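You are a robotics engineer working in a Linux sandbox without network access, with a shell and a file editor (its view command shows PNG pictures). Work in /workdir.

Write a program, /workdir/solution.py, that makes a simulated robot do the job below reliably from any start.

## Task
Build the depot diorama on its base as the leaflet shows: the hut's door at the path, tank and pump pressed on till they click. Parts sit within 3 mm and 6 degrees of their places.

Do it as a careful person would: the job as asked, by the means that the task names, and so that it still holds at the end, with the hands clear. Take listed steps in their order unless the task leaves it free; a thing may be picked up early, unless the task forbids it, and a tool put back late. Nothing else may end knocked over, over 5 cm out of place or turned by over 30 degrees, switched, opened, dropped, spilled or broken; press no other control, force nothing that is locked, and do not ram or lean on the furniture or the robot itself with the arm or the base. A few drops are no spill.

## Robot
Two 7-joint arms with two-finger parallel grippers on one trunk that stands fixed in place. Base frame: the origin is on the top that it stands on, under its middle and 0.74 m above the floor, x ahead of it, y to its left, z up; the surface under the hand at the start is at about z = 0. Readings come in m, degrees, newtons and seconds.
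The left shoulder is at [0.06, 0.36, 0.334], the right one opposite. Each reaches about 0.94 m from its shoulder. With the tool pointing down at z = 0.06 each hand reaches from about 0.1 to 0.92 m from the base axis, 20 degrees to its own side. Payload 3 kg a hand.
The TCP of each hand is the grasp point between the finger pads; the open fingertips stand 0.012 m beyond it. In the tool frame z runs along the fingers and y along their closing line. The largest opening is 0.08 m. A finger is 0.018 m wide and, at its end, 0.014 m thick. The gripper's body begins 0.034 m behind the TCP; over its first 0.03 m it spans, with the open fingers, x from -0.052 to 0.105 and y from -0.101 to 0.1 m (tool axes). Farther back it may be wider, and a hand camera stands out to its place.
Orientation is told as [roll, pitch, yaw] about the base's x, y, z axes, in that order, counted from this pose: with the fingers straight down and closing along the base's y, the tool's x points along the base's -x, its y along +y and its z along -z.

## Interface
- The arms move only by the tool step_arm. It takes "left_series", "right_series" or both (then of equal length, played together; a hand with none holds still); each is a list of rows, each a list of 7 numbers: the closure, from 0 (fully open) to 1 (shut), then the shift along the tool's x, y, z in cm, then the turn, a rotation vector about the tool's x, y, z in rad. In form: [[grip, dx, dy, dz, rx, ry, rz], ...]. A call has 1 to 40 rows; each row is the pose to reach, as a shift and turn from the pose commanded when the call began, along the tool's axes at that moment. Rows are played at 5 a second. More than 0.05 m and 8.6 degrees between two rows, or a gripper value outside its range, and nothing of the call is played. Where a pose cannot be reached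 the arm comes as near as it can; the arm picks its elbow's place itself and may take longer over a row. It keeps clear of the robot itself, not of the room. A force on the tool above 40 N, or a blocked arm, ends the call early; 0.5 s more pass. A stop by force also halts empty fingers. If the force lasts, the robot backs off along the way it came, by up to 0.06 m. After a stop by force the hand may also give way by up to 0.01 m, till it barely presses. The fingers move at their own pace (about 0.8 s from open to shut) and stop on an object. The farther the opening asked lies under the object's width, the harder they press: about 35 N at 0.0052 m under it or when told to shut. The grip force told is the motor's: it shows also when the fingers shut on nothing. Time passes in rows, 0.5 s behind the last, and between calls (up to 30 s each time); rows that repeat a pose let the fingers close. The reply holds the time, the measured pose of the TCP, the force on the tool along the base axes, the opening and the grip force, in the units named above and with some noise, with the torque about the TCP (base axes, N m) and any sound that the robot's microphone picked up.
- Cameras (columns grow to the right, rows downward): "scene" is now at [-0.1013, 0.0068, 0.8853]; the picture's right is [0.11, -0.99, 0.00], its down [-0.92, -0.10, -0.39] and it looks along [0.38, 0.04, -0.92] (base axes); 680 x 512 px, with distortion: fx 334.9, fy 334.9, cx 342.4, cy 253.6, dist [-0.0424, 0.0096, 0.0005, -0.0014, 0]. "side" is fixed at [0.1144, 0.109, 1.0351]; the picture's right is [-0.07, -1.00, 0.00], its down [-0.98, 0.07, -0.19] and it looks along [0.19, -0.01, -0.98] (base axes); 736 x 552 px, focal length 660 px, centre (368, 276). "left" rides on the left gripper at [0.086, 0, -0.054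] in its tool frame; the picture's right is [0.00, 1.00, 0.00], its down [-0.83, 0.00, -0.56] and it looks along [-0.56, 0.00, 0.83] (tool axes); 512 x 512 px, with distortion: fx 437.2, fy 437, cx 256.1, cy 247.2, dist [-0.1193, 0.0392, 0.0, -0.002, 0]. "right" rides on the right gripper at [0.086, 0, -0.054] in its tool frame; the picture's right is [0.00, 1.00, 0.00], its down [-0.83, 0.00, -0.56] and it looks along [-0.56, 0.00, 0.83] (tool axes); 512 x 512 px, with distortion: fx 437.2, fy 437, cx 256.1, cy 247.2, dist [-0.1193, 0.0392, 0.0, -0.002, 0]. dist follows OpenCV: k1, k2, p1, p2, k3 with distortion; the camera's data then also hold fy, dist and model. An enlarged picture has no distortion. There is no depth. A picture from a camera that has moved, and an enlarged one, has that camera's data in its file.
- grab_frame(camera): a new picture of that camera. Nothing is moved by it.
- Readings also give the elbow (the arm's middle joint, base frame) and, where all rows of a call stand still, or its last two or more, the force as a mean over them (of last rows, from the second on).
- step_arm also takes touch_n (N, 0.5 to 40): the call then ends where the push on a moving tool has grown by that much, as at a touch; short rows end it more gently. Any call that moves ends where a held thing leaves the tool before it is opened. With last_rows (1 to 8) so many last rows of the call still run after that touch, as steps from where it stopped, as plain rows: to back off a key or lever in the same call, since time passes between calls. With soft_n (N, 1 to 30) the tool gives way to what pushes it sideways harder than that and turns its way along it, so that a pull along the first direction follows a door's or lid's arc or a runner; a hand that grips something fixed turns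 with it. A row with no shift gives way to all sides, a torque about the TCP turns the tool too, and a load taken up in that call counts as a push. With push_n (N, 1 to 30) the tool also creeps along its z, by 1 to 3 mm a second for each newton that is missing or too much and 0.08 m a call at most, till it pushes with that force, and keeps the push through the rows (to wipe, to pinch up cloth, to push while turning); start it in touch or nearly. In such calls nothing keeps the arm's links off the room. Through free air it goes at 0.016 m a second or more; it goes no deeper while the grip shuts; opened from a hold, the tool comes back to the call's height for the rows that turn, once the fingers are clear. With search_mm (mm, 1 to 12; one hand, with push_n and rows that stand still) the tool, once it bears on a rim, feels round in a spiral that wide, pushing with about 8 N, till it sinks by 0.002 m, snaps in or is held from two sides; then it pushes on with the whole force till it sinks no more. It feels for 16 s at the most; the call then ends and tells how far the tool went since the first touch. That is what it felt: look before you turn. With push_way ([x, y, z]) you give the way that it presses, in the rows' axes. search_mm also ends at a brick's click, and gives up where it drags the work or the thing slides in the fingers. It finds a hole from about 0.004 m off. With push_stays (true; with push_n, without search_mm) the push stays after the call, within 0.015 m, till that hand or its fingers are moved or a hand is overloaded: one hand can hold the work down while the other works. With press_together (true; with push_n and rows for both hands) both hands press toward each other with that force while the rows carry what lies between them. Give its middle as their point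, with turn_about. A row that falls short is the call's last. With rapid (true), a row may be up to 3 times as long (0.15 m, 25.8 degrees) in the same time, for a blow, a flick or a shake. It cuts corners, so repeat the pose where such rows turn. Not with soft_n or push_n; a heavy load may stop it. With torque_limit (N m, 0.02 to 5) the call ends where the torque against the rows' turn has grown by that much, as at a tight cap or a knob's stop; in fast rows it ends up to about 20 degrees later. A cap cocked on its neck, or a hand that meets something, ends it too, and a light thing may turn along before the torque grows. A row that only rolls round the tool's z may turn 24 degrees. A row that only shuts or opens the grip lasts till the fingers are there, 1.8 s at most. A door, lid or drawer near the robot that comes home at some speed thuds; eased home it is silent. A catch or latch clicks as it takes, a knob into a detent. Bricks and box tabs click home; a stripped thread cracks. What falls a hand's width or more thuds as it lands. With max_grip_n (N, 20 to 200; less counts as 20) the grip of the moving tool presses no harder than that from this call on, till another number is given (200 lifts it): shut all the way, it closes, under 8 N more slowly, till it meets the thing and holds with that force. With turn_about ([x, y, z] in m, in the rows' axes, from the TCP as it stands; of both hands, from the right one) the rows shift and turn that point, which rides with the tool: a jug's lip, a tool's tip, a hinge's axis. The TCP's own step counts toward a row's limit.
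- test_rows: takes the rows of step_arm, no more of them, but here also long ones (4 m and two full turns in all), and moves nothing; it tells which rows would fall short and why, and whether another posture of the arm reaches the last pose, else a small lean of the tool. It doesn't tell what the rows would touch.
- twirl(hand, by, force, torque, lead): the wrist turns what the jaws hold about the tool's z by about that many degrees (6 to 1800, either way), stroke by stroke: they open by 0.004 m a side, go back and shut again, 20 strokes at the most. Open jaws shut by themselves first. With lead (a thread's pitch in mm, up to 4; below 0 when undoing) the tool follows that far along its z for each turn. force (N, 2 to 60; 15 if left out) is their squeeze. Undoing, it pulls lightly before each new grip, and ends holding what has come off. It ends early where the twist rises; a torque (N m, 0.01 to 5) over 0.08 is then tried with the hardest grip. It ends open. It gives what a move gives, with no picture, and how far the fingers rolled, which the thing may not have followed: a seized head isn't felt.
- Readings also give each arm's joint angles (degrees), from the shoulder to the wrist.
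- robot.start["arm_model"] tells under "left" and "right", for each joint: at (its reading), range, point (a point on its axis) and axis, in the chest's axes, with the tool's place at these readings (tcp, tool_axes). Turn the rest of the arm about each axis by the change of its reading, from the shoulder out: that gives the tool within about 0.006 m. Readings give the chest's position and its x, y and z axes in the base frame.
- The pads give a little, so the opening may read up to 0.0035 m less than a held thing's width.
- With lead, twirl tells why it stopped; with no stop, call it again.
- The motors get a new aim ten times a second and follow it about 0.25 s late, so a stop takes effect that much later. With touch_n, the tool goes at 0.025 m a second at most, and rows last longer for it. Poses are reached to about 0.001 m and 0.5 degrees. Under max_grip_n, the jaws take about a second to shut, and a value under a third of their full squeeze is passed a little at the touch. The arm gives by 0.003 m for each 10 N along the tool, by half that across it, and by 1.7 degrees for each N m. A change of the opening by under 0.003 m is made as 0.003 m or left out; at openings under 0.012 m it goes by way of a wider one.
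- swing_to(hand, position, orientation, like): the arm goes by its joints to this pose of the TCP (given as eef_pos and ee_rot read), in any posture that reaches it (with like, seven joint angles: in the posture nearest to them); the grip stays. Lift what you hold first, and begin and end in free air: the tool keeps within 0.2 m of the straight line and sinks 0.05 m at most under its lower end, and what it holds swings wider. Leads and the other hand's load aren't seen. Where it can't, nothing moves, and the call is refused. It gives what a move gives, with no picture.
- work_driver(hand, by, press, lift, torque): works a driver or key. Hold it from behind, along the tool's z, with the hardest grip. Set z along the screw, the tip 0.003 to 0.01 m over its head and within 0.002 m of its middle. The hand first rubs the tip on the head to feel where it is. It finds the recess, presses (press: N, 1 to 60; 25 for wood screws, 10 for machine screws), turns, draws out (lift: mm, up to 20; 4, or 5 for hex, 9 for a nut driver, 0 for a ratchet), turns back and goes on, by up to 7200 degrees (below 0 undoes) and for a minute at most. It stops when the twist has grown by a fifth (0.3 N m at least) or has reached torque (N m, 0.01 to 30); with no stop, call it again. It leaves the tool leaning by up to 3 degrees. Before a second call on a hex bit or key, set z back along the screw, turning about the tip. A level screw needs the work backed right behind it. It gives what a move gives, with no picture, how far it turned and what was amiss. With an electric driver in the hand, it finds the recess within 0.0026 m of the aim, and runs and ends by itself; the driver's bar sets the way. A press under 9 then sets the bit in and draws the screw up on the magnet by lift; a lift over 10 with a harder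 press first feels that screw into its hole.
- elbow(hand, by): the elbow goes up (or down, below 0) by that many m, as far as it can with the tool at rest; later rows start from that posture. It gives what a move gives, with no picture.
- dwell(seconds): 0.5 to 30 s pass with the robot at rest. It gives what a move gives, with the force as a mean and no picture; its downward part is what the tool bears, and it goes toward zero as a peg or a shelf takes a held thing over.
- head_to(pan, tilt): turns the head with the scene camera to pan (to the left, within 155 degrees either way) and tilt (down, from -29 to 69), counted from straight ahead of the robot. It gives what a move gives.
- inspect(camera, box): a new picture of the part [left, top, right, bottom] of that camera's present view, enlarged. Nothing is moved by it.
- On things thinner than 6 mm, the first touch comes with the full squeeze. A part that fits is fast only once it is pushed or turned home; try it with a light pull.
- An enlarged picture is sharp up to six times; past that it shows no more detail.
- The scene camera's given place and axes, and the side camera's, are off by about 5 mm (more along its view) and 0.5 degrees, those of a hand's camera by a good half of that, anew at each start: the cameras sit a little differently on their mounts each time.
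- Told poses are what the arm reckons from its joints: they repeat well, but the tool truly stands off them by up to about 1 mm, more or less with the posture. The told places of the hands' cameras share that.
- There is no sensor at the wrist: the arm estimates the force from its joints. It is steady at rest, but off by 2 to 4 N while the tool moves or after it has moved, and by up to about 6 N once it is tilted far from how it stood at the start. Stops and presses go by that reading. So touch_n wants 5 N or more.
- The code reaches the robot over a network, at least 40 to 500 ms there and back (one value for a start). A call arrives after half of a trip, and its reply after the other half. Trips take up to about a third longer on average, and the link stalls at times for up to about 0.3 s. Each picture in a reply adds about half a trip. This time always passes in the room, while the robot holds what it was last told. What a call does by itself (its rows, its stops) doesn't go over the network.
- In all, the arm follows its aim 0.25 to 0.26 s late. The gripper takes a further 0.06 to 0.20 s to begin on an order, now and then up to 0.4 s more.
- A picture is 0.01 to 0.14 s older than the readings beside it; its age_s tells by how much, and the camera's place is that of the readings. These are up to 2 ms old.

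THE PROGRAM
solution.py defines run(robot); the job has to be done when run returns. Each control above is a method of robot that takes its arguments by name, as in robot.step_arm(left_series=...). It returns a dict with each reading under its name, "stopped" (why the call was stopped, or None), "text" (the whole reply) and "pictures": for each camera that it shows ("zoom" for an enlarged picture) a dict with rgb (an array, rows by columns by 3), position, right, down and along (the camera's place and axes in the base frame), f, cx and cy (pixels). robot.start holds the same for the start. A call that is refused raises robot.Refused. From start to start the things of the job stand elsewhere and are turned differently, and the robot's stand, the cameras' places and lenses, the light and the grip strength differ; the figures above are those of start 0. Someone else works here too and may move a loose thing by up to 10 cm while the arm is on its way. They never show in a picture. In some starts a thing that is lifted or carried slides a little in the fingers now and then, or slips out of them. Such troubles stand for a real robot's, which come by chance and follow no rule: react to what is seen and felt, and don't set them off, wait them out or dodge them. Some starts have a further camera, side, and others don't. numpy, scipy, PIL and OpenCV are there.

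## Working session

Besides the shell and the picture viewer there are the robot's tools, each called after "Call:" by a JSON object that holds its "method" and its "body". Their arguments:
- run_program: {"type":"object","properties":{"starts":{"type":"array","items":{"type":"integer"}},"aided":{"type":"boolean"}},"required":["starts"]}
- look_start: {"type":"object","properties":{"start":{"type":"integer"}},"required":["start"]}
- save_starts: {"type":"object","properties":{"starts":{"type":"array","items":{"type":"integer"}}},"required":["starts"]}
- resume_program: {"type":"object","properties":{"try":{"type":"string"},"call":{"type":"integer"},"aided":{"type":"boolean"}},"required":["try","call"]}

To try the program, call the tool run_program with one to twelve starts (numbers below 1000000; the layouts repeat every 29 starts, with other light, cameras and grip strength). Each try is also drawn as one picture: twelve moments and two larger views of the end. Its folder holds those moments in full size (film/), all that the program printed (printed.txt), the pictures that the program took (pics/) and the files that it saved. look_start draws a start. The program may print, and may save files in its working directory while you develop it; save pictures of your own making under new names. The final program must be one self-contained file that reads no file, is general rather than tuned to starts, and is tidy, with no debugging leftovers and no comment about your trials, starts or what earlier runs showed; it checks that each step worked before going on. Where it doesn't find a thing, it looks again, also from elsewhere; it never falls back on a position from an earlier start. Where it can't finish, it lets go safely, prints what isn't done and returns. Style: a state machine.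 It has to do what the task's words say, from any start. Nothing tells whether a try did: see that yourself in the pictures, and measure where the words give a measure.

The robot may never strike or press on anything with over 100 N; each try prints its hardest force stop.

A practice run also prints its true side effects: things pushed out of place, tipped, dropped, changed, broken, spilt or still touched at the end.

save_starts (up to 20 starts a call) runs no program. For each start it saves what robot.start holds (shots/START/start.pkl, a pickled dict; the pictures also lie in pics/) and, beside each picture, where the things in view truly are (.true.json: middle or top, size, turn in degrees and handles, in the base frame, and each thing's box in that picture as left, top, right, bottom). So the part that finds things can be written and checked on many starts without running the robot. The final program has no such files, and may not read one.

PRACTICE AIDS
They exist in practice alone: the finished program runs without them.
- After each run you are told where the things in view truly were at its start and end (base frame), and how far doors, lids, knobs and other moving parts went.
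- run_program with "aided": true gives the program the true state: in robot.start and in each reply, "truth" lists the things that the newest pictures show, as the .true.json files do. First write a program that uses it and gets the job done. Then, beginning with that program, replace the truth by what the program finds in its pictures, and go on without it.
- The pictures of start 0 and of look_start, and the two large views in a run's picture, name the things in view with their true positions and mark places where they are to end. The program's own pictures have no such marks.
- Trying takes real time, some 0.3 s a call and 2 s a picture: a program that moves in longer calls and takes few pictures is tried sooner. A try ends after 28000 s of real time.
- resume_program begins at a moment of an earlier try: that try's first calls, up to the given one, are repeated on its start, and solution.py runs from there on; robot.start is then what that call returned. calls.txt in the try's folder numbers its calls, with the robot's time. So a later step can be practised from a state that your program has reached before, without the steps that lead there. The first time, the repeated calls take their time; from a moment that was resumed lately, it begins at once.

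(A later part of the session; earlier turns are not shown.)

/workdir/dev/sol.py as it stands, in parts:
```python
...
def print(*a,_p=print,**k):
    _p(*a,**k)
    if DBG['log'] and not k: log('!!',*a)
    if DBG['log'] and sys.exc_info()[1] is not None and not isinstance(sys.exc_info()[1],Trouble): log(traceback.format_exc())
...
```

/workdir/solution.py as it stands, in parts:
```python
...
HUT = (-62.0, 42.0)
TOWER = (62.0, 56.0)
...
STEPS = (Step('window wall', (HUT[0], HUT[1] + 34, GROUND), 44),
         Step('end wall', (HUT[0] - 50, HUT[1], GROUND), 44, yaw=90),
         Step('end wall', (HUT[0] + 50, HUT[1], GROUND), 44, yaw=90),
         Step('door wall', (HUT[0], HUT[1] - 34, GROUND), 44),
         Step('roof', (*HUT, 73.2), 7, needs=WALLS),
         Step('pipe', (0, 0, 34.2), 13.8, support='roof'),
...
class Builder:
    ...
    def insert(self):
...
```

```bash
cd /workdir; grep -n "grab_frame\|inspect" runs/033_start91/log.txt | awk -F: '$1>440 && $1<460'; ls runs/033_start91/pics | grep png | sed -n '1,400p' | awk -F_ '$1>=150 && $1<=185' | tr '\n' ' '; cat dev/pm.py; cp solution.py bak/solution_final2.py
```

```text
449:  147 grab_frame {'camera': 'right'}  
457:  149 grab_frame {'camera': 'right'}  
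150_right.png 151_right.png 155_zoom.png 160_right.png 164_right.png 165_zoom.png 177_right.png 179_right.png 184_right.png """python3 dev/pm.py RUNDIR size cols n n n : montage of numbered pictures"""
import sys,glob,cv2,numpy as np
d,size,cols=sys.argv[1],int(sys.argv[2]),int(sys.argv[3]);ims=[]
for n in sys.argv[4:]:
    f=glob.glob(f'{d}/pics/{int(n):03d}_*.png')[0] if n.isdigit() else f'{d}/{n}';im=cv2.resize(cv2.imread(f),(size,size),interpolation=cv2.INTER_AREA);cv2.putText(im,n,(3,14),0,.5,(0,255,255));ims.append(im)
ims+=[ims[0]*0]*(-len(ims)%cols);cv2.imwrite('/tmp/o.png',np.vstack([np.hstack(ims[i:i+cols]) for i in range(0,len(ims),cols)]))
```

```bash
cd /workdir; rm -f /tmp/o.png; ls runs/033_start91/pics | grep png | awk -F_ '$1>=140 && $1<=215' | tr '\n' ' '; python3 dev/pm.py runs/033_start91 360 3 160 177 184
```

```text
145_right.png 150_right.png 151_right.png 155_zoom.png 160_right.png 164_right.png 165_zoom.png 177_right.png 179_right.png 184_right.png 189_right.png 195_right.png 196_right.png 199_zoom.png 204_right.png 206_right.png 
```

View /tmp/o.png

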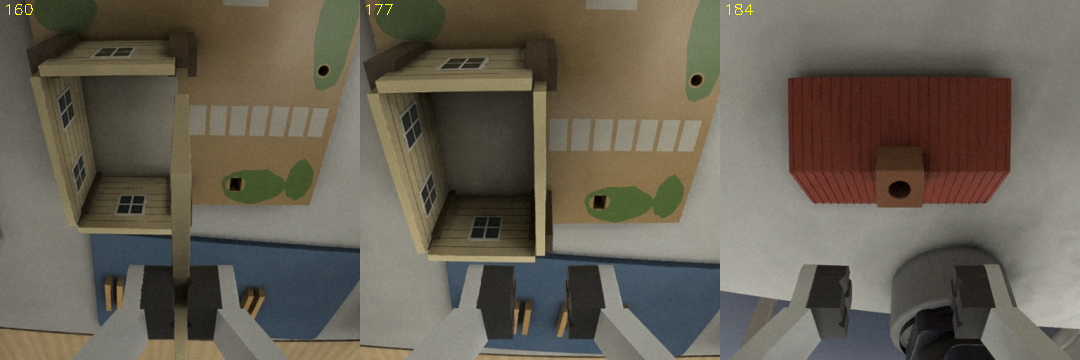

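Call:
{"method": "run_program", "body": {"starts": [102,103,104,105,106,107,108,109,110,111,112,113]}}

```text
start 102: the program ran to its end; ended at 986 s after 509 calls; force stops 0; side effects: none; picture: runs/034_start102/film.png
truly, at the start (base frame, m): diorama base middle [0.361, 0.13, 0.034], turned -84.0 degrees; door wall middle [0.388, 0.392, 0.036], turned -93.0 degrees; window wall middle [0.492, 0.387, 0.036], turned -93.0 degrees; end wall middle [0.336, 0.394, 0.036], turned -93.0 degrees; end wall middle [0.44, 0.39, 0.036], turned -93.0 degrees; hut roof middle [0.196, 0.459, 0.029], turned -64.0 degrees; stove pipe middle [0.608, -0.187, 0.006], turned 160.0 degrees; tower trestle middle [0.454, -0.156, 0.056], turned 88.0 degrees; telegraph pole middle [0.482, -0.094, 0.078], turned -93.0 degrees; fir tree middle [0.39, -0.285, 0.063], turned 114.0 degrees; picket fence middle [0.238, -0.097, 0.033], turned -93.0 degrees; picket fence middle [0.298, -0.099, 0.033], turned -93.0 degrees; water tank middle [0.355, -0.18, 0.029], turned -71.0 degrees; fuel pump middle [0.12, -0.096, 0.009], turned 126.0 degrees; diorama leaflet middle [0.635, 0.112, 0.133], turned -93.0 degrees; nose case middle [0.436, -0.447, 0.024], turned -93.0 degrees
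truly, at the end (base frame, m): diorama base middle [0.361, 0.13, 0.034], turned -84.0 degrees; door wall middle [0.363, 0.193, 0.052], turned 96.0 degrees; window wall middle [0.43, 0.2, 0.052], turned 96.0 degrees; end wall middle [0.391, 0.246, 0.052], turned -174.0 degrees; end wall middle [0.402, 0.146, 0.052], turned -174.0 degrees; hut roof middle [0.397, 0.195, 0.097], turned -84.0 degrees; stove pipe middle [0.397, 0.195, 0.128], turned -10.0 degrees; tower trestle middle [0.424, 0.074, 0.058], turned 96.0 degrees; telegraph pole middle [0.315, 0.242, 0.08], turned -84.0 degrees; fir tree middle [0.367, 0.026, 0.073], turned 119.0 degrees; picket fence middle [0.28, 0.119, 0.035], turned -84.0 degrees; picket fence middle [0.29, 0.03, 0.035], turned -84.0 degrees; water tank middle [0.424, 0.074, 0.115], turned 100.0 degrees; fuel pump middle [0.336, 0.099, 0.05], turned 26.0 degrees
The diorama is built.

start 103: the program ran to its end; ended at 849 s after 532 calls; force stops 0; side effects: none; picture: runs/034_start103/film.png
truly, at the start (base frame, m): diorama base middle [0.377, 0.103, 0.034], turned -101.0 degrees; door wall middle [0.404, 0.364, 0.036], turned -95.0 degrees; window wall middle [0.507, 0.355, 0.036], turned -95.0 degrees; end wall middle [0.352, 0.368, 0.036], turned -95.0 degrees; end wall middle [0.456, 0.359, 0.036], turned -95.0 degrees; hut roof middle [0.12, 0.163, 0.024], turned 47.0 degrees; stove pipe middle [0.442, -0.187, 0.029], turned 110.0 degrees; tower trestle middle [0.122, 0.004, 0.048], turned -50.0 degrees; telegraph pole middle [0.463, -0.121, 0.078], turned -95.0 degrees; fir tree middle [0.502, -0.326, 0.063], turned -38.0 degrees; picket fence middle [0.219, -0.114, 0.033], turned -95.0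 degrees; picket fence middle [0.279, -0.119, 0.033], turned -95.0 degrees; water tank middle [0.326, -0.228, 0.029], turned -166.0 degrees; fuel pump middle [0.26, -0.223, 0.017], turned 152.0 degrees; diorama leaflet middle [0.634, 0.095, 0.133], turned -96.0 degrees; nose case middle [0.403, -0.472, 0.024], turned -95.0 degrees
truly, at the end (base frame, m): diorama base middle [0.377, 0.103, 0.034], turned -101.0 degrees; door wall middle [0.397, 0.162, 0.052], turned 79.0 degrees; window wall middle [0.464, 0.149, 0.052], turned -101.0 degrees; end wall middle [0.44, 0.204, 0.052], turned 169.0 degrees; end wall middle [0.421, 0.106, 0.052], turned -11.0 degrees; hut roof middle [0.431, 0.155, 0.097], turned -101.0 degrees; stove pipe middle [0.431, 0.156, 0.128], turned -15.0 degrees; tower trestle middle [0.42, 0.031, 0.058], turned -101.0 degrees; telegraph pole middle [0.366, 0.223, 0.08], turned -101.0 degrees; fir tree middle [0.351, 0.002, 0.073], turned -23.0 degrees; picket fence middle [0.296, 0.117, 0.035], turned -101.0 degrees; picket fence middle [0.279, 0.029, 0.035], turned -101.0 degrees; water tank middle [0.42, 0.031, 0.115], turned -119.0 degrees; fuel pump middle [0.344, 0.081, 0.05], turned -156.0 degrees
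The diorama is built.

start 104: the program ran to its end; ended at 1163 s after 608 calls; force stops 0; side effects: none; picture: runs/034_start104/film.png
truly, at the start (base frame, m): diorama base middle [0.402, 0.193, 0.034], turned -105.0 degrees; door wall middle [0.37, 0.482, 0.036], turned -92.0 degrees; window wall middle [0.474, 0.479, 0.036], turned -92.0 degrees; end wall middle [0.318, 0.484, 0.036], turned -92.0 degrees; end wall middle [0.422, 0.481, 0.036], turned -92.0 degrees; hut roof middle [0.224, 0.473, 0.032], turned -7.0 degrees; stove pipe middle [0.189, 0.16, 0.006], turned 102.0 degrees; tower trestle middle [0.537, -0.189, 0.048], turned -115.0 degrees; telegraph pole middle [0.488, -0.028, 0.078], turned -95.0 degrees; fir tree middle [0.129, 0.071, 0.063], turned -107.0 degrees; picket fence middle [0.244, -0.019, 0.033], turned -95.0 degrees; picket fence middle [0.304, -0.025, 0.033], turned -95.0 degrees; water tank middle [0.344, -0.089, 0.029], turned 11.0 degrees; fuel pump middle [0.27, -0.201, 0.009], turned 81.0 degrees; diorama leaflet middle [0.646, 0.115, 0.133], turned -95.0 degrees; hut parts board middle [0.348, 0.483, 0.011], turned -92.0 degrees
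truly, at the end (base frame, m): diorama base middle [0.402, 0.193, 0.034], turned -105.0 degrees; door wall middle [0.426, 0.251, 0.052], turned -105.0 degrees; window wall middle [0.492, 0.233, 0.052], turned -105.0 degrees; end wall middle [0.471, 0.291, 0.052], turned -15.0 degrees; end wall middle [0.446, 0.194, 0.052], turned 165.0 degrees; hut roof middle [0.459, 0.242, 0.097], turned 75.0 degrees; stove pipe middle [0.46, 0.242, 0.128], turned -13.0 degrees; tower trestle middle [0.441, 0.119, 0.058], turned -105.0 degrees; telegraph pole middle [0.399, 0.314, 0.08], turned -105.0 degrees; fir tree middle [0.37, 0.094, 0.073], turned -33.0 degrees; picket fence middle [0.323, 0.212, 0.035], turned 75.0 degrees; picket fence middle [0.3, 0.125, 0.035], turned -105.0 degrees; water tank middle [0.441, 0.119, 0.115], turned 27.0 degrees; fuel pump middle [0.368, 0.173, 0.05], turned -43.0 degrees
Could not grip it and lift it: the window wall did not come up.
Could not grip it and lift it: the roof did not come up.
Could not grip it and lift it: the trestle did not come up.
Could not see whether it still sits in the fingers as it was gripped: the trestle has slipped out.
Could not bring it to its goal: stopped (right hand): the held thing left the tool; the commanded pose is now the measured one.
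Could not ease it in and push it home: the tree does not go in.
The diorama is built.

start 105: the program ran to its end; ended at 808 s after 478 calls; force stops 0; side effects: none; picture: runs/034_start105/film.png
truly, at the start (base frame, m): diorama base middle [0.376, 0.297, 0.034], turned -87.0 degrees; door wall middle [0.316, 0.556, 0.036], turned -93.0 degrees; window wall middle [0.42, 0.55, 0.036], turned -93.0 degrees; end wall middle [0.264, 0.56, 0.036], turned -93.0 degrees; end wall middle [0.368, 0.553, 0.036], turned -93.0 degrees; hut roof middle [0.078, 0.508, 0.024], turned -102.0 degrees; stove pipe middle [0.314, -0.118, 0.006], turned -169.0 degrees; tower trestle middle [0.462, -0.113, 0.048], turned -12.0 degrees; telegraph pole middle [0.455, 0.087, 0.078], turned -88.0 degrees; fir tree middle [0.546, 0.013, 0.063], turned 61.0 degrees; picket fence middle [0.212, 0.064, 0.033], turned -88.0 degrees; picket fence middle [0.272, 0.066, 0.033], turned -88.0 degrees; water tank middle [0.325, 0.067, 0.029], turned 137.0 degrees; fuel pump middle [0.241, -0.038, 0.017], turned -109.0 degrees; diorama leaflet middle [0.612, 0.279, 0.133], turned -89.0 degrees; hut parts board middle [0.294, 0.558, 0.011], turned -93.0 degrees
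truly, at the end (base frame, m): diorama base middle [0.376, 0.297, 0.034], turned -88.0 degrees; door wall middle [0.381, 0.36, 0.052], turned -88.0 degrees; window wall middle [0.449, 0.362, 0.052], turned 92.0 degrees; end wall middle [0.413, 0.411, 0.052], turned -177.0 degrees; end wall middle [0.417, 0.311, 0.052], turned 3.0 degrees; hut roof middle [0.415, 0.361, 0.097], turned 92.0 degrees; stove pipe middle [0.415, 0.36, 0.128], turned -179.0 degrees; tower trestle middle [0.434, 0.238, 0.058], turned -87.0 degrees; telegraph pole middle [0.337, 0.412, 0.08], turned 93.0 degrees; fir tree middle [0.374, 0.193, 0.073], turned -112.0 degrees; picket fence middle [0.294, 0.292, 0.035], turned -88.0 degrees; picket fence middle [0.298, 0.202, 0.035], turned -88.0 degrees; water tank middle [0.434, 0.238, 0.115], turned -84.0 degrees; fuel pump middle [0.349, 0.268, 0.05], turned 10.0 degrees
The diorama is built.

start 106: the program ran to its end; ended at 976 s after 512 calls; force stops 0; side effects: none; picture: runs/034_start106/film.png
truly, at the start (base frame, m): diorama base middle [0.342, 0.028, 0.034], turned 170.0 degrees; door wall middle [0.391, 0.25, 0.036], turned -97.0 degrees; window wall middle [0.494, 0.238, 0.036], turned -97.0 degrees; end wall middle [0.339, 0.256, 0.036], turned -97.0 degrees; end wall middle [0.442, 0.244, 0.036], turned -97.0 degrees; hut roof middle [0.12, 0.172, 0.024], turned 114.0 degrees; stove pipe middle [0.456, -0.432, 0.006], turned 167.0 degrees; tower trestle middle [0.106, -0.164, 0.048], turned -167.0 degrees; telegraph pole middle [0.461, -0.23, 0.078], turned -95.0 degrees; fir tree middle [0.619, -0.343, 0.063], turned -148.0 degrees; picket fence middle [0.217, -0.221, 0.033], turned -95.0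 degrees; picket fence middle [0.276, -0.226, 0.033], turned -95.0 degrees; water tank middle [0.413, -0.213, 0.029], turned -168.0 degrees; fuel pump middle [0.203, -0.143, 0.009], turned 125.0 degrees; diorama leaflet middle [0.624, -0.031, 0.133], turned -95.0 degrees; nose case middle [0.398, -0.58, 0.024], turned -95.0 degrees
truly, at the end (base frame, m): diorama base middle [0.343, 0.028, 0.034], turned 170.0 degrees; door wall middle [0.402, 0.008, 0.052], turned -10.0 degrees; window wall middle [0.39, -0.058, 0.052], turned -10.0 degrees; end wall middle [0.445, -0.034, 0.052], turned 80.0 degrees; end wall middle [0.347, -0.016, 0.052], turned -100.0 degrees; hut roof middle [0.396, -0.025, 0.097], turned -10.0 degrees; stove pipe middle [0.396, -0.026, 0.128], turned 91.0 degrees; tower trestle middle [0.272, -0.016, 0.058], turned -100.0 degrees; telegraph pole middle [0.463, 0.04, 0.08], turned -11.0 degrees; fir tree middle [0.241, 0.053, 0.073], turned 61.0 degrees; picket fence middle [0.356, 0.109, 0.035], turned -11.0 degrees; picket fence middle [0.267, 0.125, 0.035], turned 170.0 degrees; water tank middle [0.272, -0.016, 0.115], turned 119.0 degrees; fuel pump middle [0.32, 0.06, 0.05], turned 15.0 degrees
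Could not ease it in and push it home: the tank does not go in.
Could not ease it in and push it home: the tank does not go in.
The diorama is built.

start 107: the program ran to its end; ended at 1009 s after 545 calls; force stops 0; side effects: none; picture: runs/034_start107/film.png
truly, at the start (base frame, m): diorama base middle [0.393, 0.053, 0.034], turned -100.0 degrees; door wall middle [0.314, 0.33, 0.036], turned -89.0 degrees; window wall middle [0.418, 0.333, 0.036], turned -89.0 degrees; end wall middle [0.262, 0.329, 0.036], turned -89.0 degrees; end wall middle [0.366, 0.331, 0.036], turned -89.0 degrees; hut roof middle [0.587, 0.37, 0.024], turned -82.0 degrees; stove pipe middle [0.146, -0.231, 0.006], turned 105.0 degrees; tower trestle middle [0.253, -0.335, 0.026], turned -102.0 degrees; telegraph pole middle [0.49, -0.163, 0.078], turned -90.0 degrees; fir tree middle [0.638, -0.25, 0.063], turned -107.0 degrees; picket fence middle [0.246, -0.177, 0.033], turned -90.0 degrees; picket fence middle [0.306, -0.177, 0.033], turned -90.0 degrees; water tank middle [0.371, -0.276, 0.029], turned -73.0 degrees; fuel pump middle [0.342, -0.181, 0.017], turned -39.0 degrees; diorama leaflet middle [0.64, 0.028, 0.133], turned -90.0 degrees; nose case middle [0.459, -0.518, 0.024], turned -90.0 degrees
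truly, at the end (base frame, m): diorama base middle [0.394, 0.053, 0.034], turned -100.0 degrees; door wall middle [0.412, 0.113, 0.052], turned 80.0 degrees; window wall middle [0.479, 0.101, 0.052], turned -100.0 degrees; end wall middle [0.454, 0.156, 0.052], turned 170.0 degrees; end wall middle [0.437, 0.057, 0.052], turned 170.0 degrees; hut roof middle [0.446, 0.106, 0.097], turned -100.0 degrees; stove pipe middle [0.446, 0.106, 0.128], turned -52.0 degrees; tower trestle middle [0.438, -0.018, 0.058], turned -100.0 degrees; telegraph pole middle [0.38, 0.173, 0.08], turned -100.0 degrees; fir tree middle [0.37, -0.049, 0.073], turned -172.0 degrees; picket fence middle [0.313, 0.064, 0.035], turned -100.0 degrees; picket fence middle [0.297, -0.024, 0.035], turned -100.0 degrees; water tank middle [0.438, -0.018, 0.115], turned 4.0 degrees; fuel pump middle [0.361, 0.03, 0.05], turned 180.0 degrees
The diorama is built.

start 108: the program ran to its end; ended at 939 s after 513 calls; force stops 0; side effects: none; picture: runs/034_start108/film.png
truly, at the start (base frame, m): diorama base middle [0.359, 0.07, 0.034], turned 87.0 degrees; door wall middle [0.333, 0.326, 0.036], turned -88.0 degrees; window wall middle [0.437, 0.329, 0.036], turned -88.0 degrees; end wall middle [0.281, 0.325, 0.036], turned -88.0 degrees; end wall middle [0.385, 0.328, 0.036], turned -88.0 degrees; hut roof middle [0.134, -0.025, 0.024], turned -164.0 degrees; stove pipe middle [0.425, -0.366, 0.006], turned -130.0 degrees; tower trestle middle [0.113, -0.152, 0.048], turned 42.0 degrees; telegraph pole middle [0.481, -0.139, 0.078], turned -87.0 degrees; fir tree middle [0.583, -0.228, 0.063], turned -135.0 degrees; picket fence middle [0.238, -0.164, 0.033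], turned -87.0 degrees; picket fence middle [0.298, -0.161, 0.033], turned -87.0 degrees; water tank middle [0.401, -0.193, 0.029], turned -74.0 degrees; fuel pump middle [0.275, -0.19, 0.017], turned 73.0 degrees; diorama leaflet middle [0.624, 0.068, 0.133], turned -86.0 degrees; nose case middle [0.468, -0.495, 0.024], turned -87.0 degrees
truly, at the end (base frame, m): diorama base middle [0.359, 0.07, 0.034], turned 87.0 degrees; door wall middle [0.348, 0.008, 0.052], turned -93.0 degrees; window wall middle [0.28, 0.012, 0.052], turned 87.0 degrees; end wall middle [0.311, -0.04, 0.052], turned 177.0 degrees; end wall middle [0.317, 0.06, 0.052], turned 177.0 degrees; hut roof middle [0.314, 0.009, 0.097], turned 87.0 degrees; stove pipe middle [0.314, 0.009, 0.128], turned 12.0 degrees; tower trestle middle [0.306, 0.135, 0.058], turned -93.0 degrees; telegraph pole middle [0.387, -0.048, 0.08], turned -93.0 degrees; fir tree middle [0.37, 0.173, 0.073], turned -60.0 degrees; picket fence middle [0.441, 0.067, 0.035], turned 87.0 degrees; picket fence middle [0.446, 0.157, 0.035], turned -93.0 degrees; water tank middle [0.306, 0.135, 0.115], turned 92.0 degrees; fuel pump middle [0.388, 0.096, 0.05], turned 165.0 degrees
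The diorama is built.

start 109: the program ran to its end; ended at 1028 s after 550 calls; force stops 0; side effects: none; picture: runs/034_start109/film.png
truly, at the start (base frame, m): diorama base middle [0.326, 0.02, 0.034], turned -97.0 degrees; door wall middle [0.41, 0.275, 0.036], turned -94.0 degrees; window wall middle [0.514, 0.268, 0.036], turned -94.0 degrees; end wall middle [0.358, 0.278, 0.036], turned -94.0 degrees; end wall middle [0.462, 0.271, 0.036], turned -94.0 degrees; hut roof middle [0.134, 0.136, 0.024], turned 80.0 degrees; stove pipe middle [0.256, -0.402, 0.006], turned -138.0 degrees; tower trestle middle [0.113, 0.03, 0.048], turned 2.0 degrees; telegraph pole middle [0.489, -0.204, 0.078], turned -94.0 degrees; fir tree middle [0.128, -0.132, 0.063], turned 48.0 degrees; picket fence middle [0.244, -0.203, 0.033], turned -94.0 degrees; picket fence middle [0.304, -0.206, 0.033], turned -94.0 degrees; water tank middle [0.275, -0.295, 0.029], turned -94.0 degrees; fuel pump middle [0.198, -0.263, 0.013], turned -168.0 degrees; diorama leaflet middle [0.654, -0.003, 0.133], turned -93.0 degrees; nose case middle [0.437, -0.556, 0.024], turned -94.0 degrees
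truly, at the end (base frame, m): diorama base middle [0.325, 0.019, 0.034], turned -96.0 degrees; door wall middle [0.34, 0.08, 0.052], turned 84.0 degrees; window wall middle [0.408, 0.072, 0.052], turned -96.0 degrees; end wall middle [0.38, 0.126, 0.052], turned 174.0 degrees; end wall middle [0.368, 0.026, 0.052], turned 174.0 degrees; hut roof middle [0.375, 0.077, 0.097], turned -96.0 degrees; stove pipe middle [0.375, 0.077, 0.128], turned -50.0 degrees; tower trestle middle [0.374, -0.049, 0.058], turned -96.0 degrees; telegraph pole middle [0.305, 0.138, 0.08], turned -96.0 degrees; fir tree middle [0.307, -0.083, 0.073], turned -20.0 degrees; picket fence middle [0.243, 0.026, 0.035], turned -97.0 degrees; picket fence middle [0.233, -0.063, 0.035], turned 83.0 degrees; water tank middle [0.374, -0.049, 0.115], turned -35.0 degrees; fuel pump middle [0.294, -0.005, 0.05], turned 5.0 degrees
The diorama is built.

start 110: the program ran to its end; ended at 950 s after 554 calls; force stops 0; side effects: none; picture: runs/034_start110/film.png
truly, at the start (base frame, m): diorama base middle [0.367, 0.127, 0.034], turned -95.0 degrees; door wall middle [0.385, 0.402, 0.036], turned -91.0 degrees; window wall middle [0.489, 0.4, 0.036], turned -91.0 degrees; end wall middle [0.333, 0.402, 0.036], turned -91.0 degrees; end wall middle [0.437, 0.401, 0.036], turned -91.0 degrees; hut roof middle [0.25, 0.5, 0.031], turned 131.0 degrees; stove pipe middle [0.206, -0.27, 0.006], turned 126.0 degrees; tower trestle middle [0.194, 0.088, 0.048], turned 33.0 degrees; telegraph pole middle [0.465, -0.095, 0.078], turned -95.0 degrees; fir tree middle [0.351, -0.08, 0.071], turned 174.0 degrees; picket fence middle [0.221, -0.086, 0.033], turned -95.0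 degrees; picket fence middle [0.28, -0.092, 0.033], turned -95.0 degrees; water tank middle [0.25, -0.202, 0.029], turned -58.0 degrees; fuel pump middle [0.156, -0.071, 0.009], turned 162.0 degrees; diorama leaflet middle [0.635, 0.117, 0.133], turned -98.0 degrees; yard parts board middle [0.339, -0.135, 0.012], turned -95.0 degrees
truly, at the end (base frame, m): diorama base middle [0.367, 0.127, 0.034], turned -95.0 degrees; door wall middle [0.381, 0.188, 0.052], turned 85.0 degrees; window wall middle [0.448, 0.182, 0.052], turned 85.0 degrees; end wall middle [0.41, 0.135, 0.052], turned -5.0 degrees; end wall middle [0.419, 0.235, 0.052], turned 175.0 degrees; hut roof middle [0.415, 0.185, 0.097], turned 85.0 degrees; stove pipe middle [0.415, 0.185, 0.128], turned -102.0 degrees; tower trestle middle [0.418, 0.06, 0.058], turned 85.0 degrees; telegraph pole middle [0.343, 0.245, 0.08], turned -94.0 degrees; fir tree middle [0.352, 0.024, 0.073], turned 50.0 degrees; picket fence middle [0.285, 0.131, 0.035], turned -95.0 degrees; picket fence middle [0.278, 0.042, 0.035], turned -95.0 degrees; water tank middle [0.418, 0.06, 0.115], turned 167.0 degrees; fuel pump middle [0.337, 0.101, 0.05], turned 72.0 degrees
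Could not line it up with its seat: the door wall may have slid in the fingers.
Could not ease it in and push it home: the tree does not go in.
The diorama is built.

start 111: the program ran to its end; ended at 839 s after 464 calls; force stops 0; side effects: none; picture: runs/034_start111/film.png
truly, at the start (base frame, m): diorama base middle [0.334, 0.182, 0.034], turned -83.0 degrees; door wall middle [0.327, 0.455, 0.036], turned -86.0 degrees; window wall middle [0.431, 0.461, 0.036], turned -86.0 degrees; end wall middle [0.275, 0.451, 0.036], turned -86.0 degrees; end wall middle [0.379, 0.458, 0.036], turned -86.0 degrees; hut roof middle [0.164, 0.49, 0.032], turned -172.0 degrees; stove pipe middle [0.281, -0.012, 0.029], turned 9.0 degrees; tower trestle middle [0.367, -0.009, 0.056], turned -117.0 degrees; telegraph pole middle [0.493, -0.027, 0.078], turned -85.0 degrees; fir tree middle [0.599, -0.088, 0.063], turned -35.0 degrees; picket fence middle [0.251, -0.061, 0.033], turned -85.0 degrees; picket fence middle [0.31, -0.056, 0.033], turned -85.0 degrees; water tank middle [0.405, -0.112, 0.029], turned 31.0 degrees; fuel pump middle [0.344, -0.077, 0.017], turned -10.0 degrees; diorama leaflet middle [0.613, 0.332, 0.133], turned -87.0 degrees; nose case middle [0.493, -0.383, 0.024], turned -85.0 degrees
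truly, at the end (base frame, m): diorama base middle [0.334, 0.182, 0.034], turned -83.0 degrees; door wall middle [0.334, 0.244, 0.052], turned -83.0 degrees; window wall middle [0.402, 0.253, 0.052], turned -83.0 degrees; end wall middle [0.362, 0.298, 0.052], turned -173.0 degrees; end wall middle [0.374, 0.199, 0.052], turned -173.0 degrees; hut roof middle [0.368, 0.248, 0.097], turned 97.0 degrees; stove pipe middle [0.368, 0.248, 0.128], turned -104.0 degrees; tower trestle middle [0.398, 0.127, 0.058], turned -173.0 degrees; telegraph pole middle [0.286, 0.292, 0.08], turned -83.0 degrees; fir tree middle [0.341, 0.078, 0.073], turned 30.0 degrees; picket fence middle [0.253, 0.169, 0.035], turned 97.0 degrees; picket fence middle [0.264, 0.08, 0.035], turned -83.0 degrees; water tank middle [0.398, 0.127, 0.115], turned -98.0 degrees; fuel pump middle [0.31, 0.15, 0.05], turned 42.0 degrees
The diorama is built.

start 112: the program ran to its end; ended at 919 s after 540 calls; force stops 0; side effects: none; picture: runs/034_start112/film.png
truly, at the start (base frame, m): diorama base middle [0.324, 0.441, 0.034], turned -83.0 degrees; door wall middle [0.319, 0.724, 0.036], turned -84.0 degrees; window wall middle [0.422, 0.734, 0.036], turned -84.0 degrees; end wall middle [0.267, 0.718, 0.036], turned -84.0 degrees; end wall middle [0.37, 0.729, 0.036], turned -84.0 degrees; hut roof middle [0.054, 0.578, 0.024], turned 135.0 degrees; stove pipe middle [0.075, 0.137, 0.006], turned 123.0 degrees; tower trestle middle [0.033, 0.208, 0.043], turned 119.0 degrees; telegraph pole middle [0.467, 0.259, 0.078], turned -84.0 degrees; fir tree middle [0.261, 0.056, 0.063], turned -32.0 degrees; picket fence middle [0.226, 0.22, 0.033], turned -84.0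 degrees; picket fence middle [0.285, 0.226, 0.033], turned -84.0 degrees; water tank middle [0.422, 0.18, 0.029], turned -20.0 degrees; fuel pump middle [0.326, 0.15, 0.017], turned -45.0 degrees; diorama leaflet middle [0.598, 0.459, 0.133], turned -84.0 degrees; yard parts board middle [0.351, 0.194, 0.012], turned -84.0 degrees
truly, at the end (base frame, m): diorama base middle [0.347, 0.459, 0.034], turned -83.0 degrees; door wall middle [0.348, 0.521, 0.052], turned -83.0 degrees; window wall middle [0.415, 0.529, 0.052], turned -83.0 degrees; end wall middle [0.376, 0.575, 0.052], turned 7.0 degrees; end wall middle [0.388, 0.476, 0.052], turned -173.0 degrees; hut roof middle [0.382, 0.526, 0.097], turned 97.0 degrees; stove pipe middle [0.382, 0.526, 0.128], turned 47.0 degrees; tower trestle middle [0.41, 0.404, 0.058], turned -173.0 degrees; telegraph pole middle [0.299, 0.57, 0.08], turned 97.0 degrees; fir tree middle [0.354, 0.355, 0.073], turned -145.0 degrees; picket fence middle [0.266, 0.446, 0.035], turned -83.0 degrees; picket fence middle [0.277, 0.357, 0.035], turned -83.0 degrees; water tank middle [0.41, 0.404, 0.115], turned 34.0 degrees; fuel pump middle [0.323, 0.427, 0.05], turned 120.0 degrees
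The diorama is built.

start 113: the program ran to its end; ended at 931 s after 564 calls; force stops 0; side effects: none; picture: runs/034_start113/film.png
truly, at the start (base frame, m): diorama base middle [0.319, 0.376, 0.034], turned -79.0 degrees; door wall middle [0.336, 0.646, 0.036], turned -88.0 degrees; window wall middle [0.439, 0.65, 0.036], turned -88.0 degrees; end wall middle [0.284, 0.645, 0.036], turned -88.0 degrees; end wall middle [0.388, 0.648, 0.036], turned -88.0 degrees; hut roof middle [0.016, 0.541, 0.024], turned -117.0 degrees; stove pipe middle [0.291, -0.044, 0.006], turned 95.0 degrees; tower trestle middle [0.448, -0.018, 0.048], turned -25.0 degrees; telegraph pole middle [0.451, 0.172, 0.078], turned -88.0 degrees; fir tree middle [0.161, -0.028, 0.063], turned -110.0 degrees; picket fence middle [0.207, 0.15, 0.033], turned -88.0 degrees; picket fence middle [0.267, 0.152, 0.033], turned -88.0 degrees; water tank middle [0.377, 0.074, 0.029], turned -13.0 degrees; fuel pump middle [0.3, 0.067, 0.017], turned 90.0 degrees; diorama leaflet middle [0.59, 0.389, 0.133], turned -90.0 degrees; hut parts board middle [0.314, 0.646, 0.011], turned -88.0 degrees
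truly, at the end (base frame, m): diorama base middle [0.354, 0.373, 0.034], turned -89.0 degrees; door wall middle [0.361, 0.435, 0.052], turned -89.0 degrees; window wall middle [0.429, 0.436, 0.052], turned 91.0 degrees; end wall middle [0.394, 0.486, 0.052], turned -179.0 degrees; end wall middle [0.396, 0.386, 0.052], turned -179.0 degrees; hut roof middle [0.395, 0.436, 0.097], turned -89.0 degrees; stove pipe middle [0.394, 0.436, 0.128], turned -80.0 degrees; tower trestle middle [0.411, 0.312, 0.058], turned -89.0 degrees; telegraph pole middle [0.318, 0.489, 0.08], turned 91.0 degrees; fir tree middle [0.35, 0.269, 0.073], turned -131.0 degrees; picket fence middle [0.272, 0.369, 0.035], turned -89.0 degrees; picket fence middle [0.274, 0.279, 0.035], turned -89.0 degrees; water tank middle [0.411, 0.312, 0.115], turned -100.0 degrees; fuel pump middle [0.326, 0.345, 0.05], turned -33.0 degrees
The diorama is built.
```

```bash
cd /workdir; cmp solution.py runs/034_start104/solution.py && echo same file; cat > /tmp/meas.py <<'E'
import sys,numpy as np
sys.dont_write_bytecode=True;sys.path.insert(0,'/workdir')
from solution import STEPS,HUT,TOWER
# base, door, window, end, end, roof, pipe, trestle, pole, tree, fence, fence, tank, pump : x y turn (from the run's reply)
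D={102:"361 130 -84;363 193 96;430 200 96;391 246 -174;402 146 -174;397 195 -84;397 195 0;424 74 96;315 242 -84;367 26 0;280 119 -84;290 30 -84;424 74 0;336 99 0",
103:"377 103 -101;397 162 79;464 149 -101;440 204 169;421 106 -11;431 155 -101;431 156 0;420 31 -101;366 223 -101;351 2 0;296 117 -101;279 29 -101;420 31 0;344 81 0",
104:"402 193 -105;426 251 -105;492 233 -105;471 291 -15;446 194 165;459 242 75;460 242 0;441 119 -105;399 314 -105;370 94 0;323 212 75;300 125 -105;441 119 0;368 173 0",
105:"376 297 -88;381 360 -88;449 362 92;413 411 -177;417 311 3;415 361 92;415 360 0;434 238 -87;337 412 93;374 193 0;294 292 -88;298 202 -88;434 238 0;349 268 0",
106:"343 28 170;402 8 -10;390 -58 -10;445 -34 80;347 -16 -100;396 -25 -10;396 -26 0;272 -16 -100;463 40 -11;241 53 0;356 109 -11;267 125 170;272 -16 0;320 60 0",
107:"394 53 -100;412 113 80;479 101 -100;454 156 170;437 57 170;446 106 -100;446 106 0;438 -18 -100;380 173 -100;370 -49 0;313 64 -100;297 -24 -100;438 -18 0;361 30 0",
108:"359 70 87;348 8 -93;280 12 87;311 -40 177;317 60 177;314 9 87;314 9 0;306 135 -93;387 -48 -93;370 173 0;441 67 87;446 157 -93;306 135 0;388 96 0",
109:"325 19 -96;340 80 84;408 72 -96;380 126 174;368 26 174;375 77 -96;375 77 0;374 -49 -96;305 138 -96;307 -83 0;243 26 -97;233 -63 83;374 -49 0;294 -5 0",
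110:"367 127 -95;381 188 85;448 182 85;410 135 -5;419 235 175;415 185 85;415 185 0;418 60 85;343 245 -94;352 24 0;285 131 -95;278 42 -95;418 60 0;337 101 0",
111:"334 182 -83;334 244 -83;402 253 -83;362 298 -173;374 199 -173;368 248 97;368 248 0;398 127 -173;286 292 -83;341 78 0;253 169 97;264 80 -83;398 127 0;310 150 0",
112:"347 459 -83;348 521 -83;415 529 -83;376 575 7;388 476 -173;382 526 97;382 526 0;410 404 -173;299 570 97;354 355 0;266 446 -83;277 357 -83;410 404 0;323 427 0",
113:"354 373 -89;361 435 -89;429 436 91;394 486 -179;396 386 -179;395 436 -89;394 436 0;411 312 -89;318 489 91;350 269 0;272 369 -89;274 279 -89;411 312 0;326 345 0"}
K=['door wall','window wall','end wall','end wall','roof','pipe','trestle','pole','tree','fence','fence','tank','pump']
for s,t in D.items():
    b,*P=[np.array(p.split(),float) for p in t.split(';')];a=np.radians(b[2]);R=np.array([[np.cos(a),np.sin(a)],[-np.sin(a),np.cos(a)]]);E=[];A=[]
    for k,p in zip(K,P):
        seats=[HUT] if k=='pipe' else [TOWER] if k=='tank' else [x.seat[:2,3]*1000 for x in STEPS if x.kind==k]
        E.append(min(np.linalg.norm(R@(p[:2]-b[:2])-q) for q in seats))
        m=90 if k=='trestle' else 180
        if k not in('pipe','tree','tank','pump'): A.append(abs((p[2]-b[2]-90*(k=='end wall')+m/2)%m-m/2))
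    print(s,'worst %.1f mm (%s), %.0f deg'%(max(E),K[int(np.argmax(E))],max(A)))
E
python3 /tmp/meas.py
```

```text
same file
102 worst 1.3 mm (roof), 0 deg
103 worst 1.3 mm (roof), 0 deg
104 worst 1.4 mm (pipe), 0 deg
105 worst 1.2 mm (end wall), 1 deg
106 worst 2.0 mm (pipe), 1 deg
107 worst 1.1 mm (fence), 0 deg
108 worst 1.3 mm (roof), 0 deg
109 worst 1.9 mm (roof), 1 deg
110 worst 1.0 mm (fence), 1 deg
111 worst 1.0 mm (pole), 0 deg
112 worst 1.0 mm (end wall), 0 deg
113 worst 1.0 mm (pipe), 0 deg
```

View /workdir/runs/034_start104/film.png

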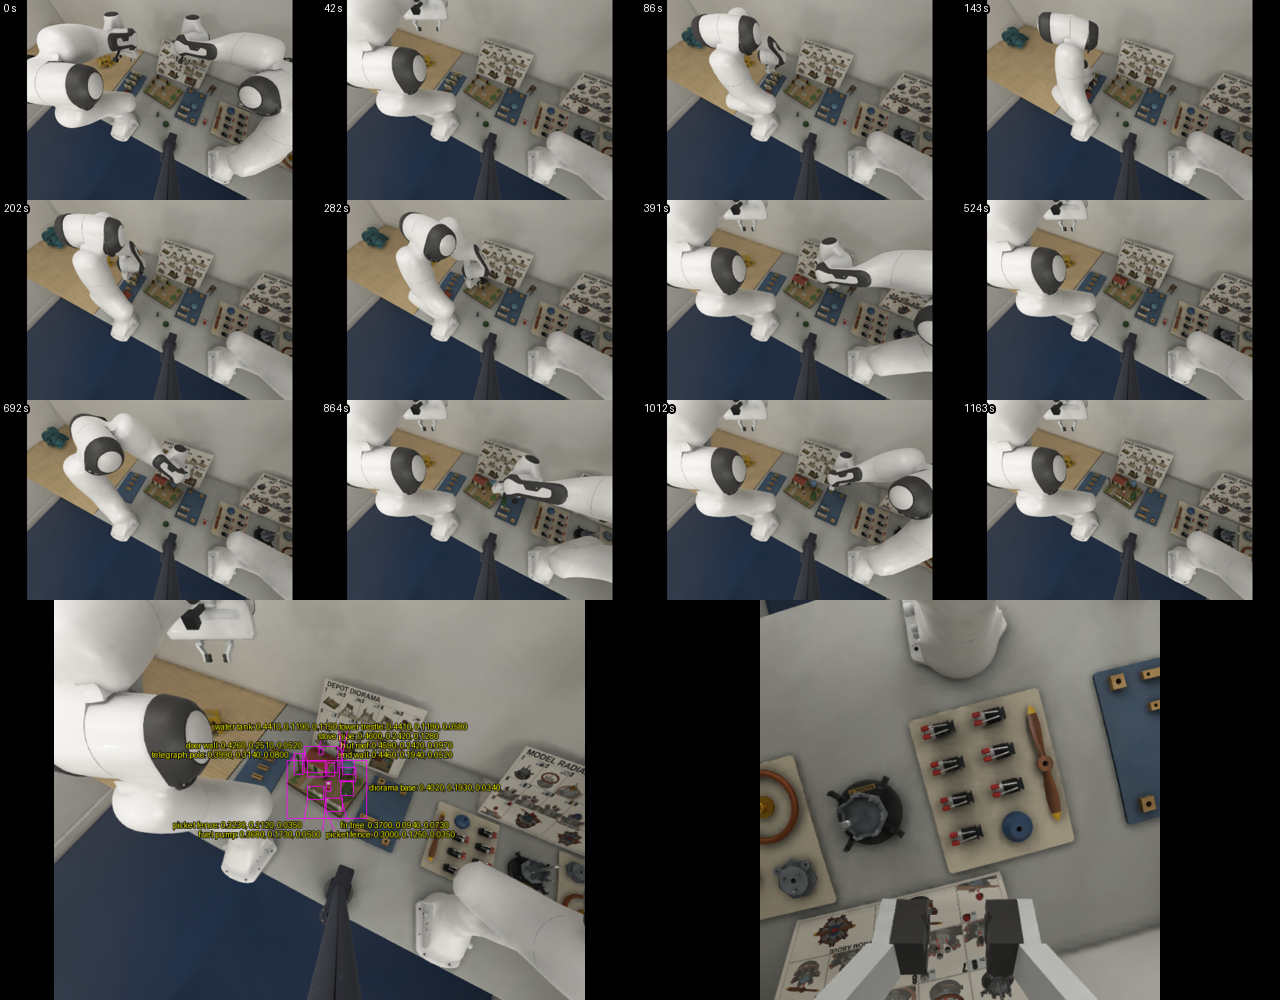

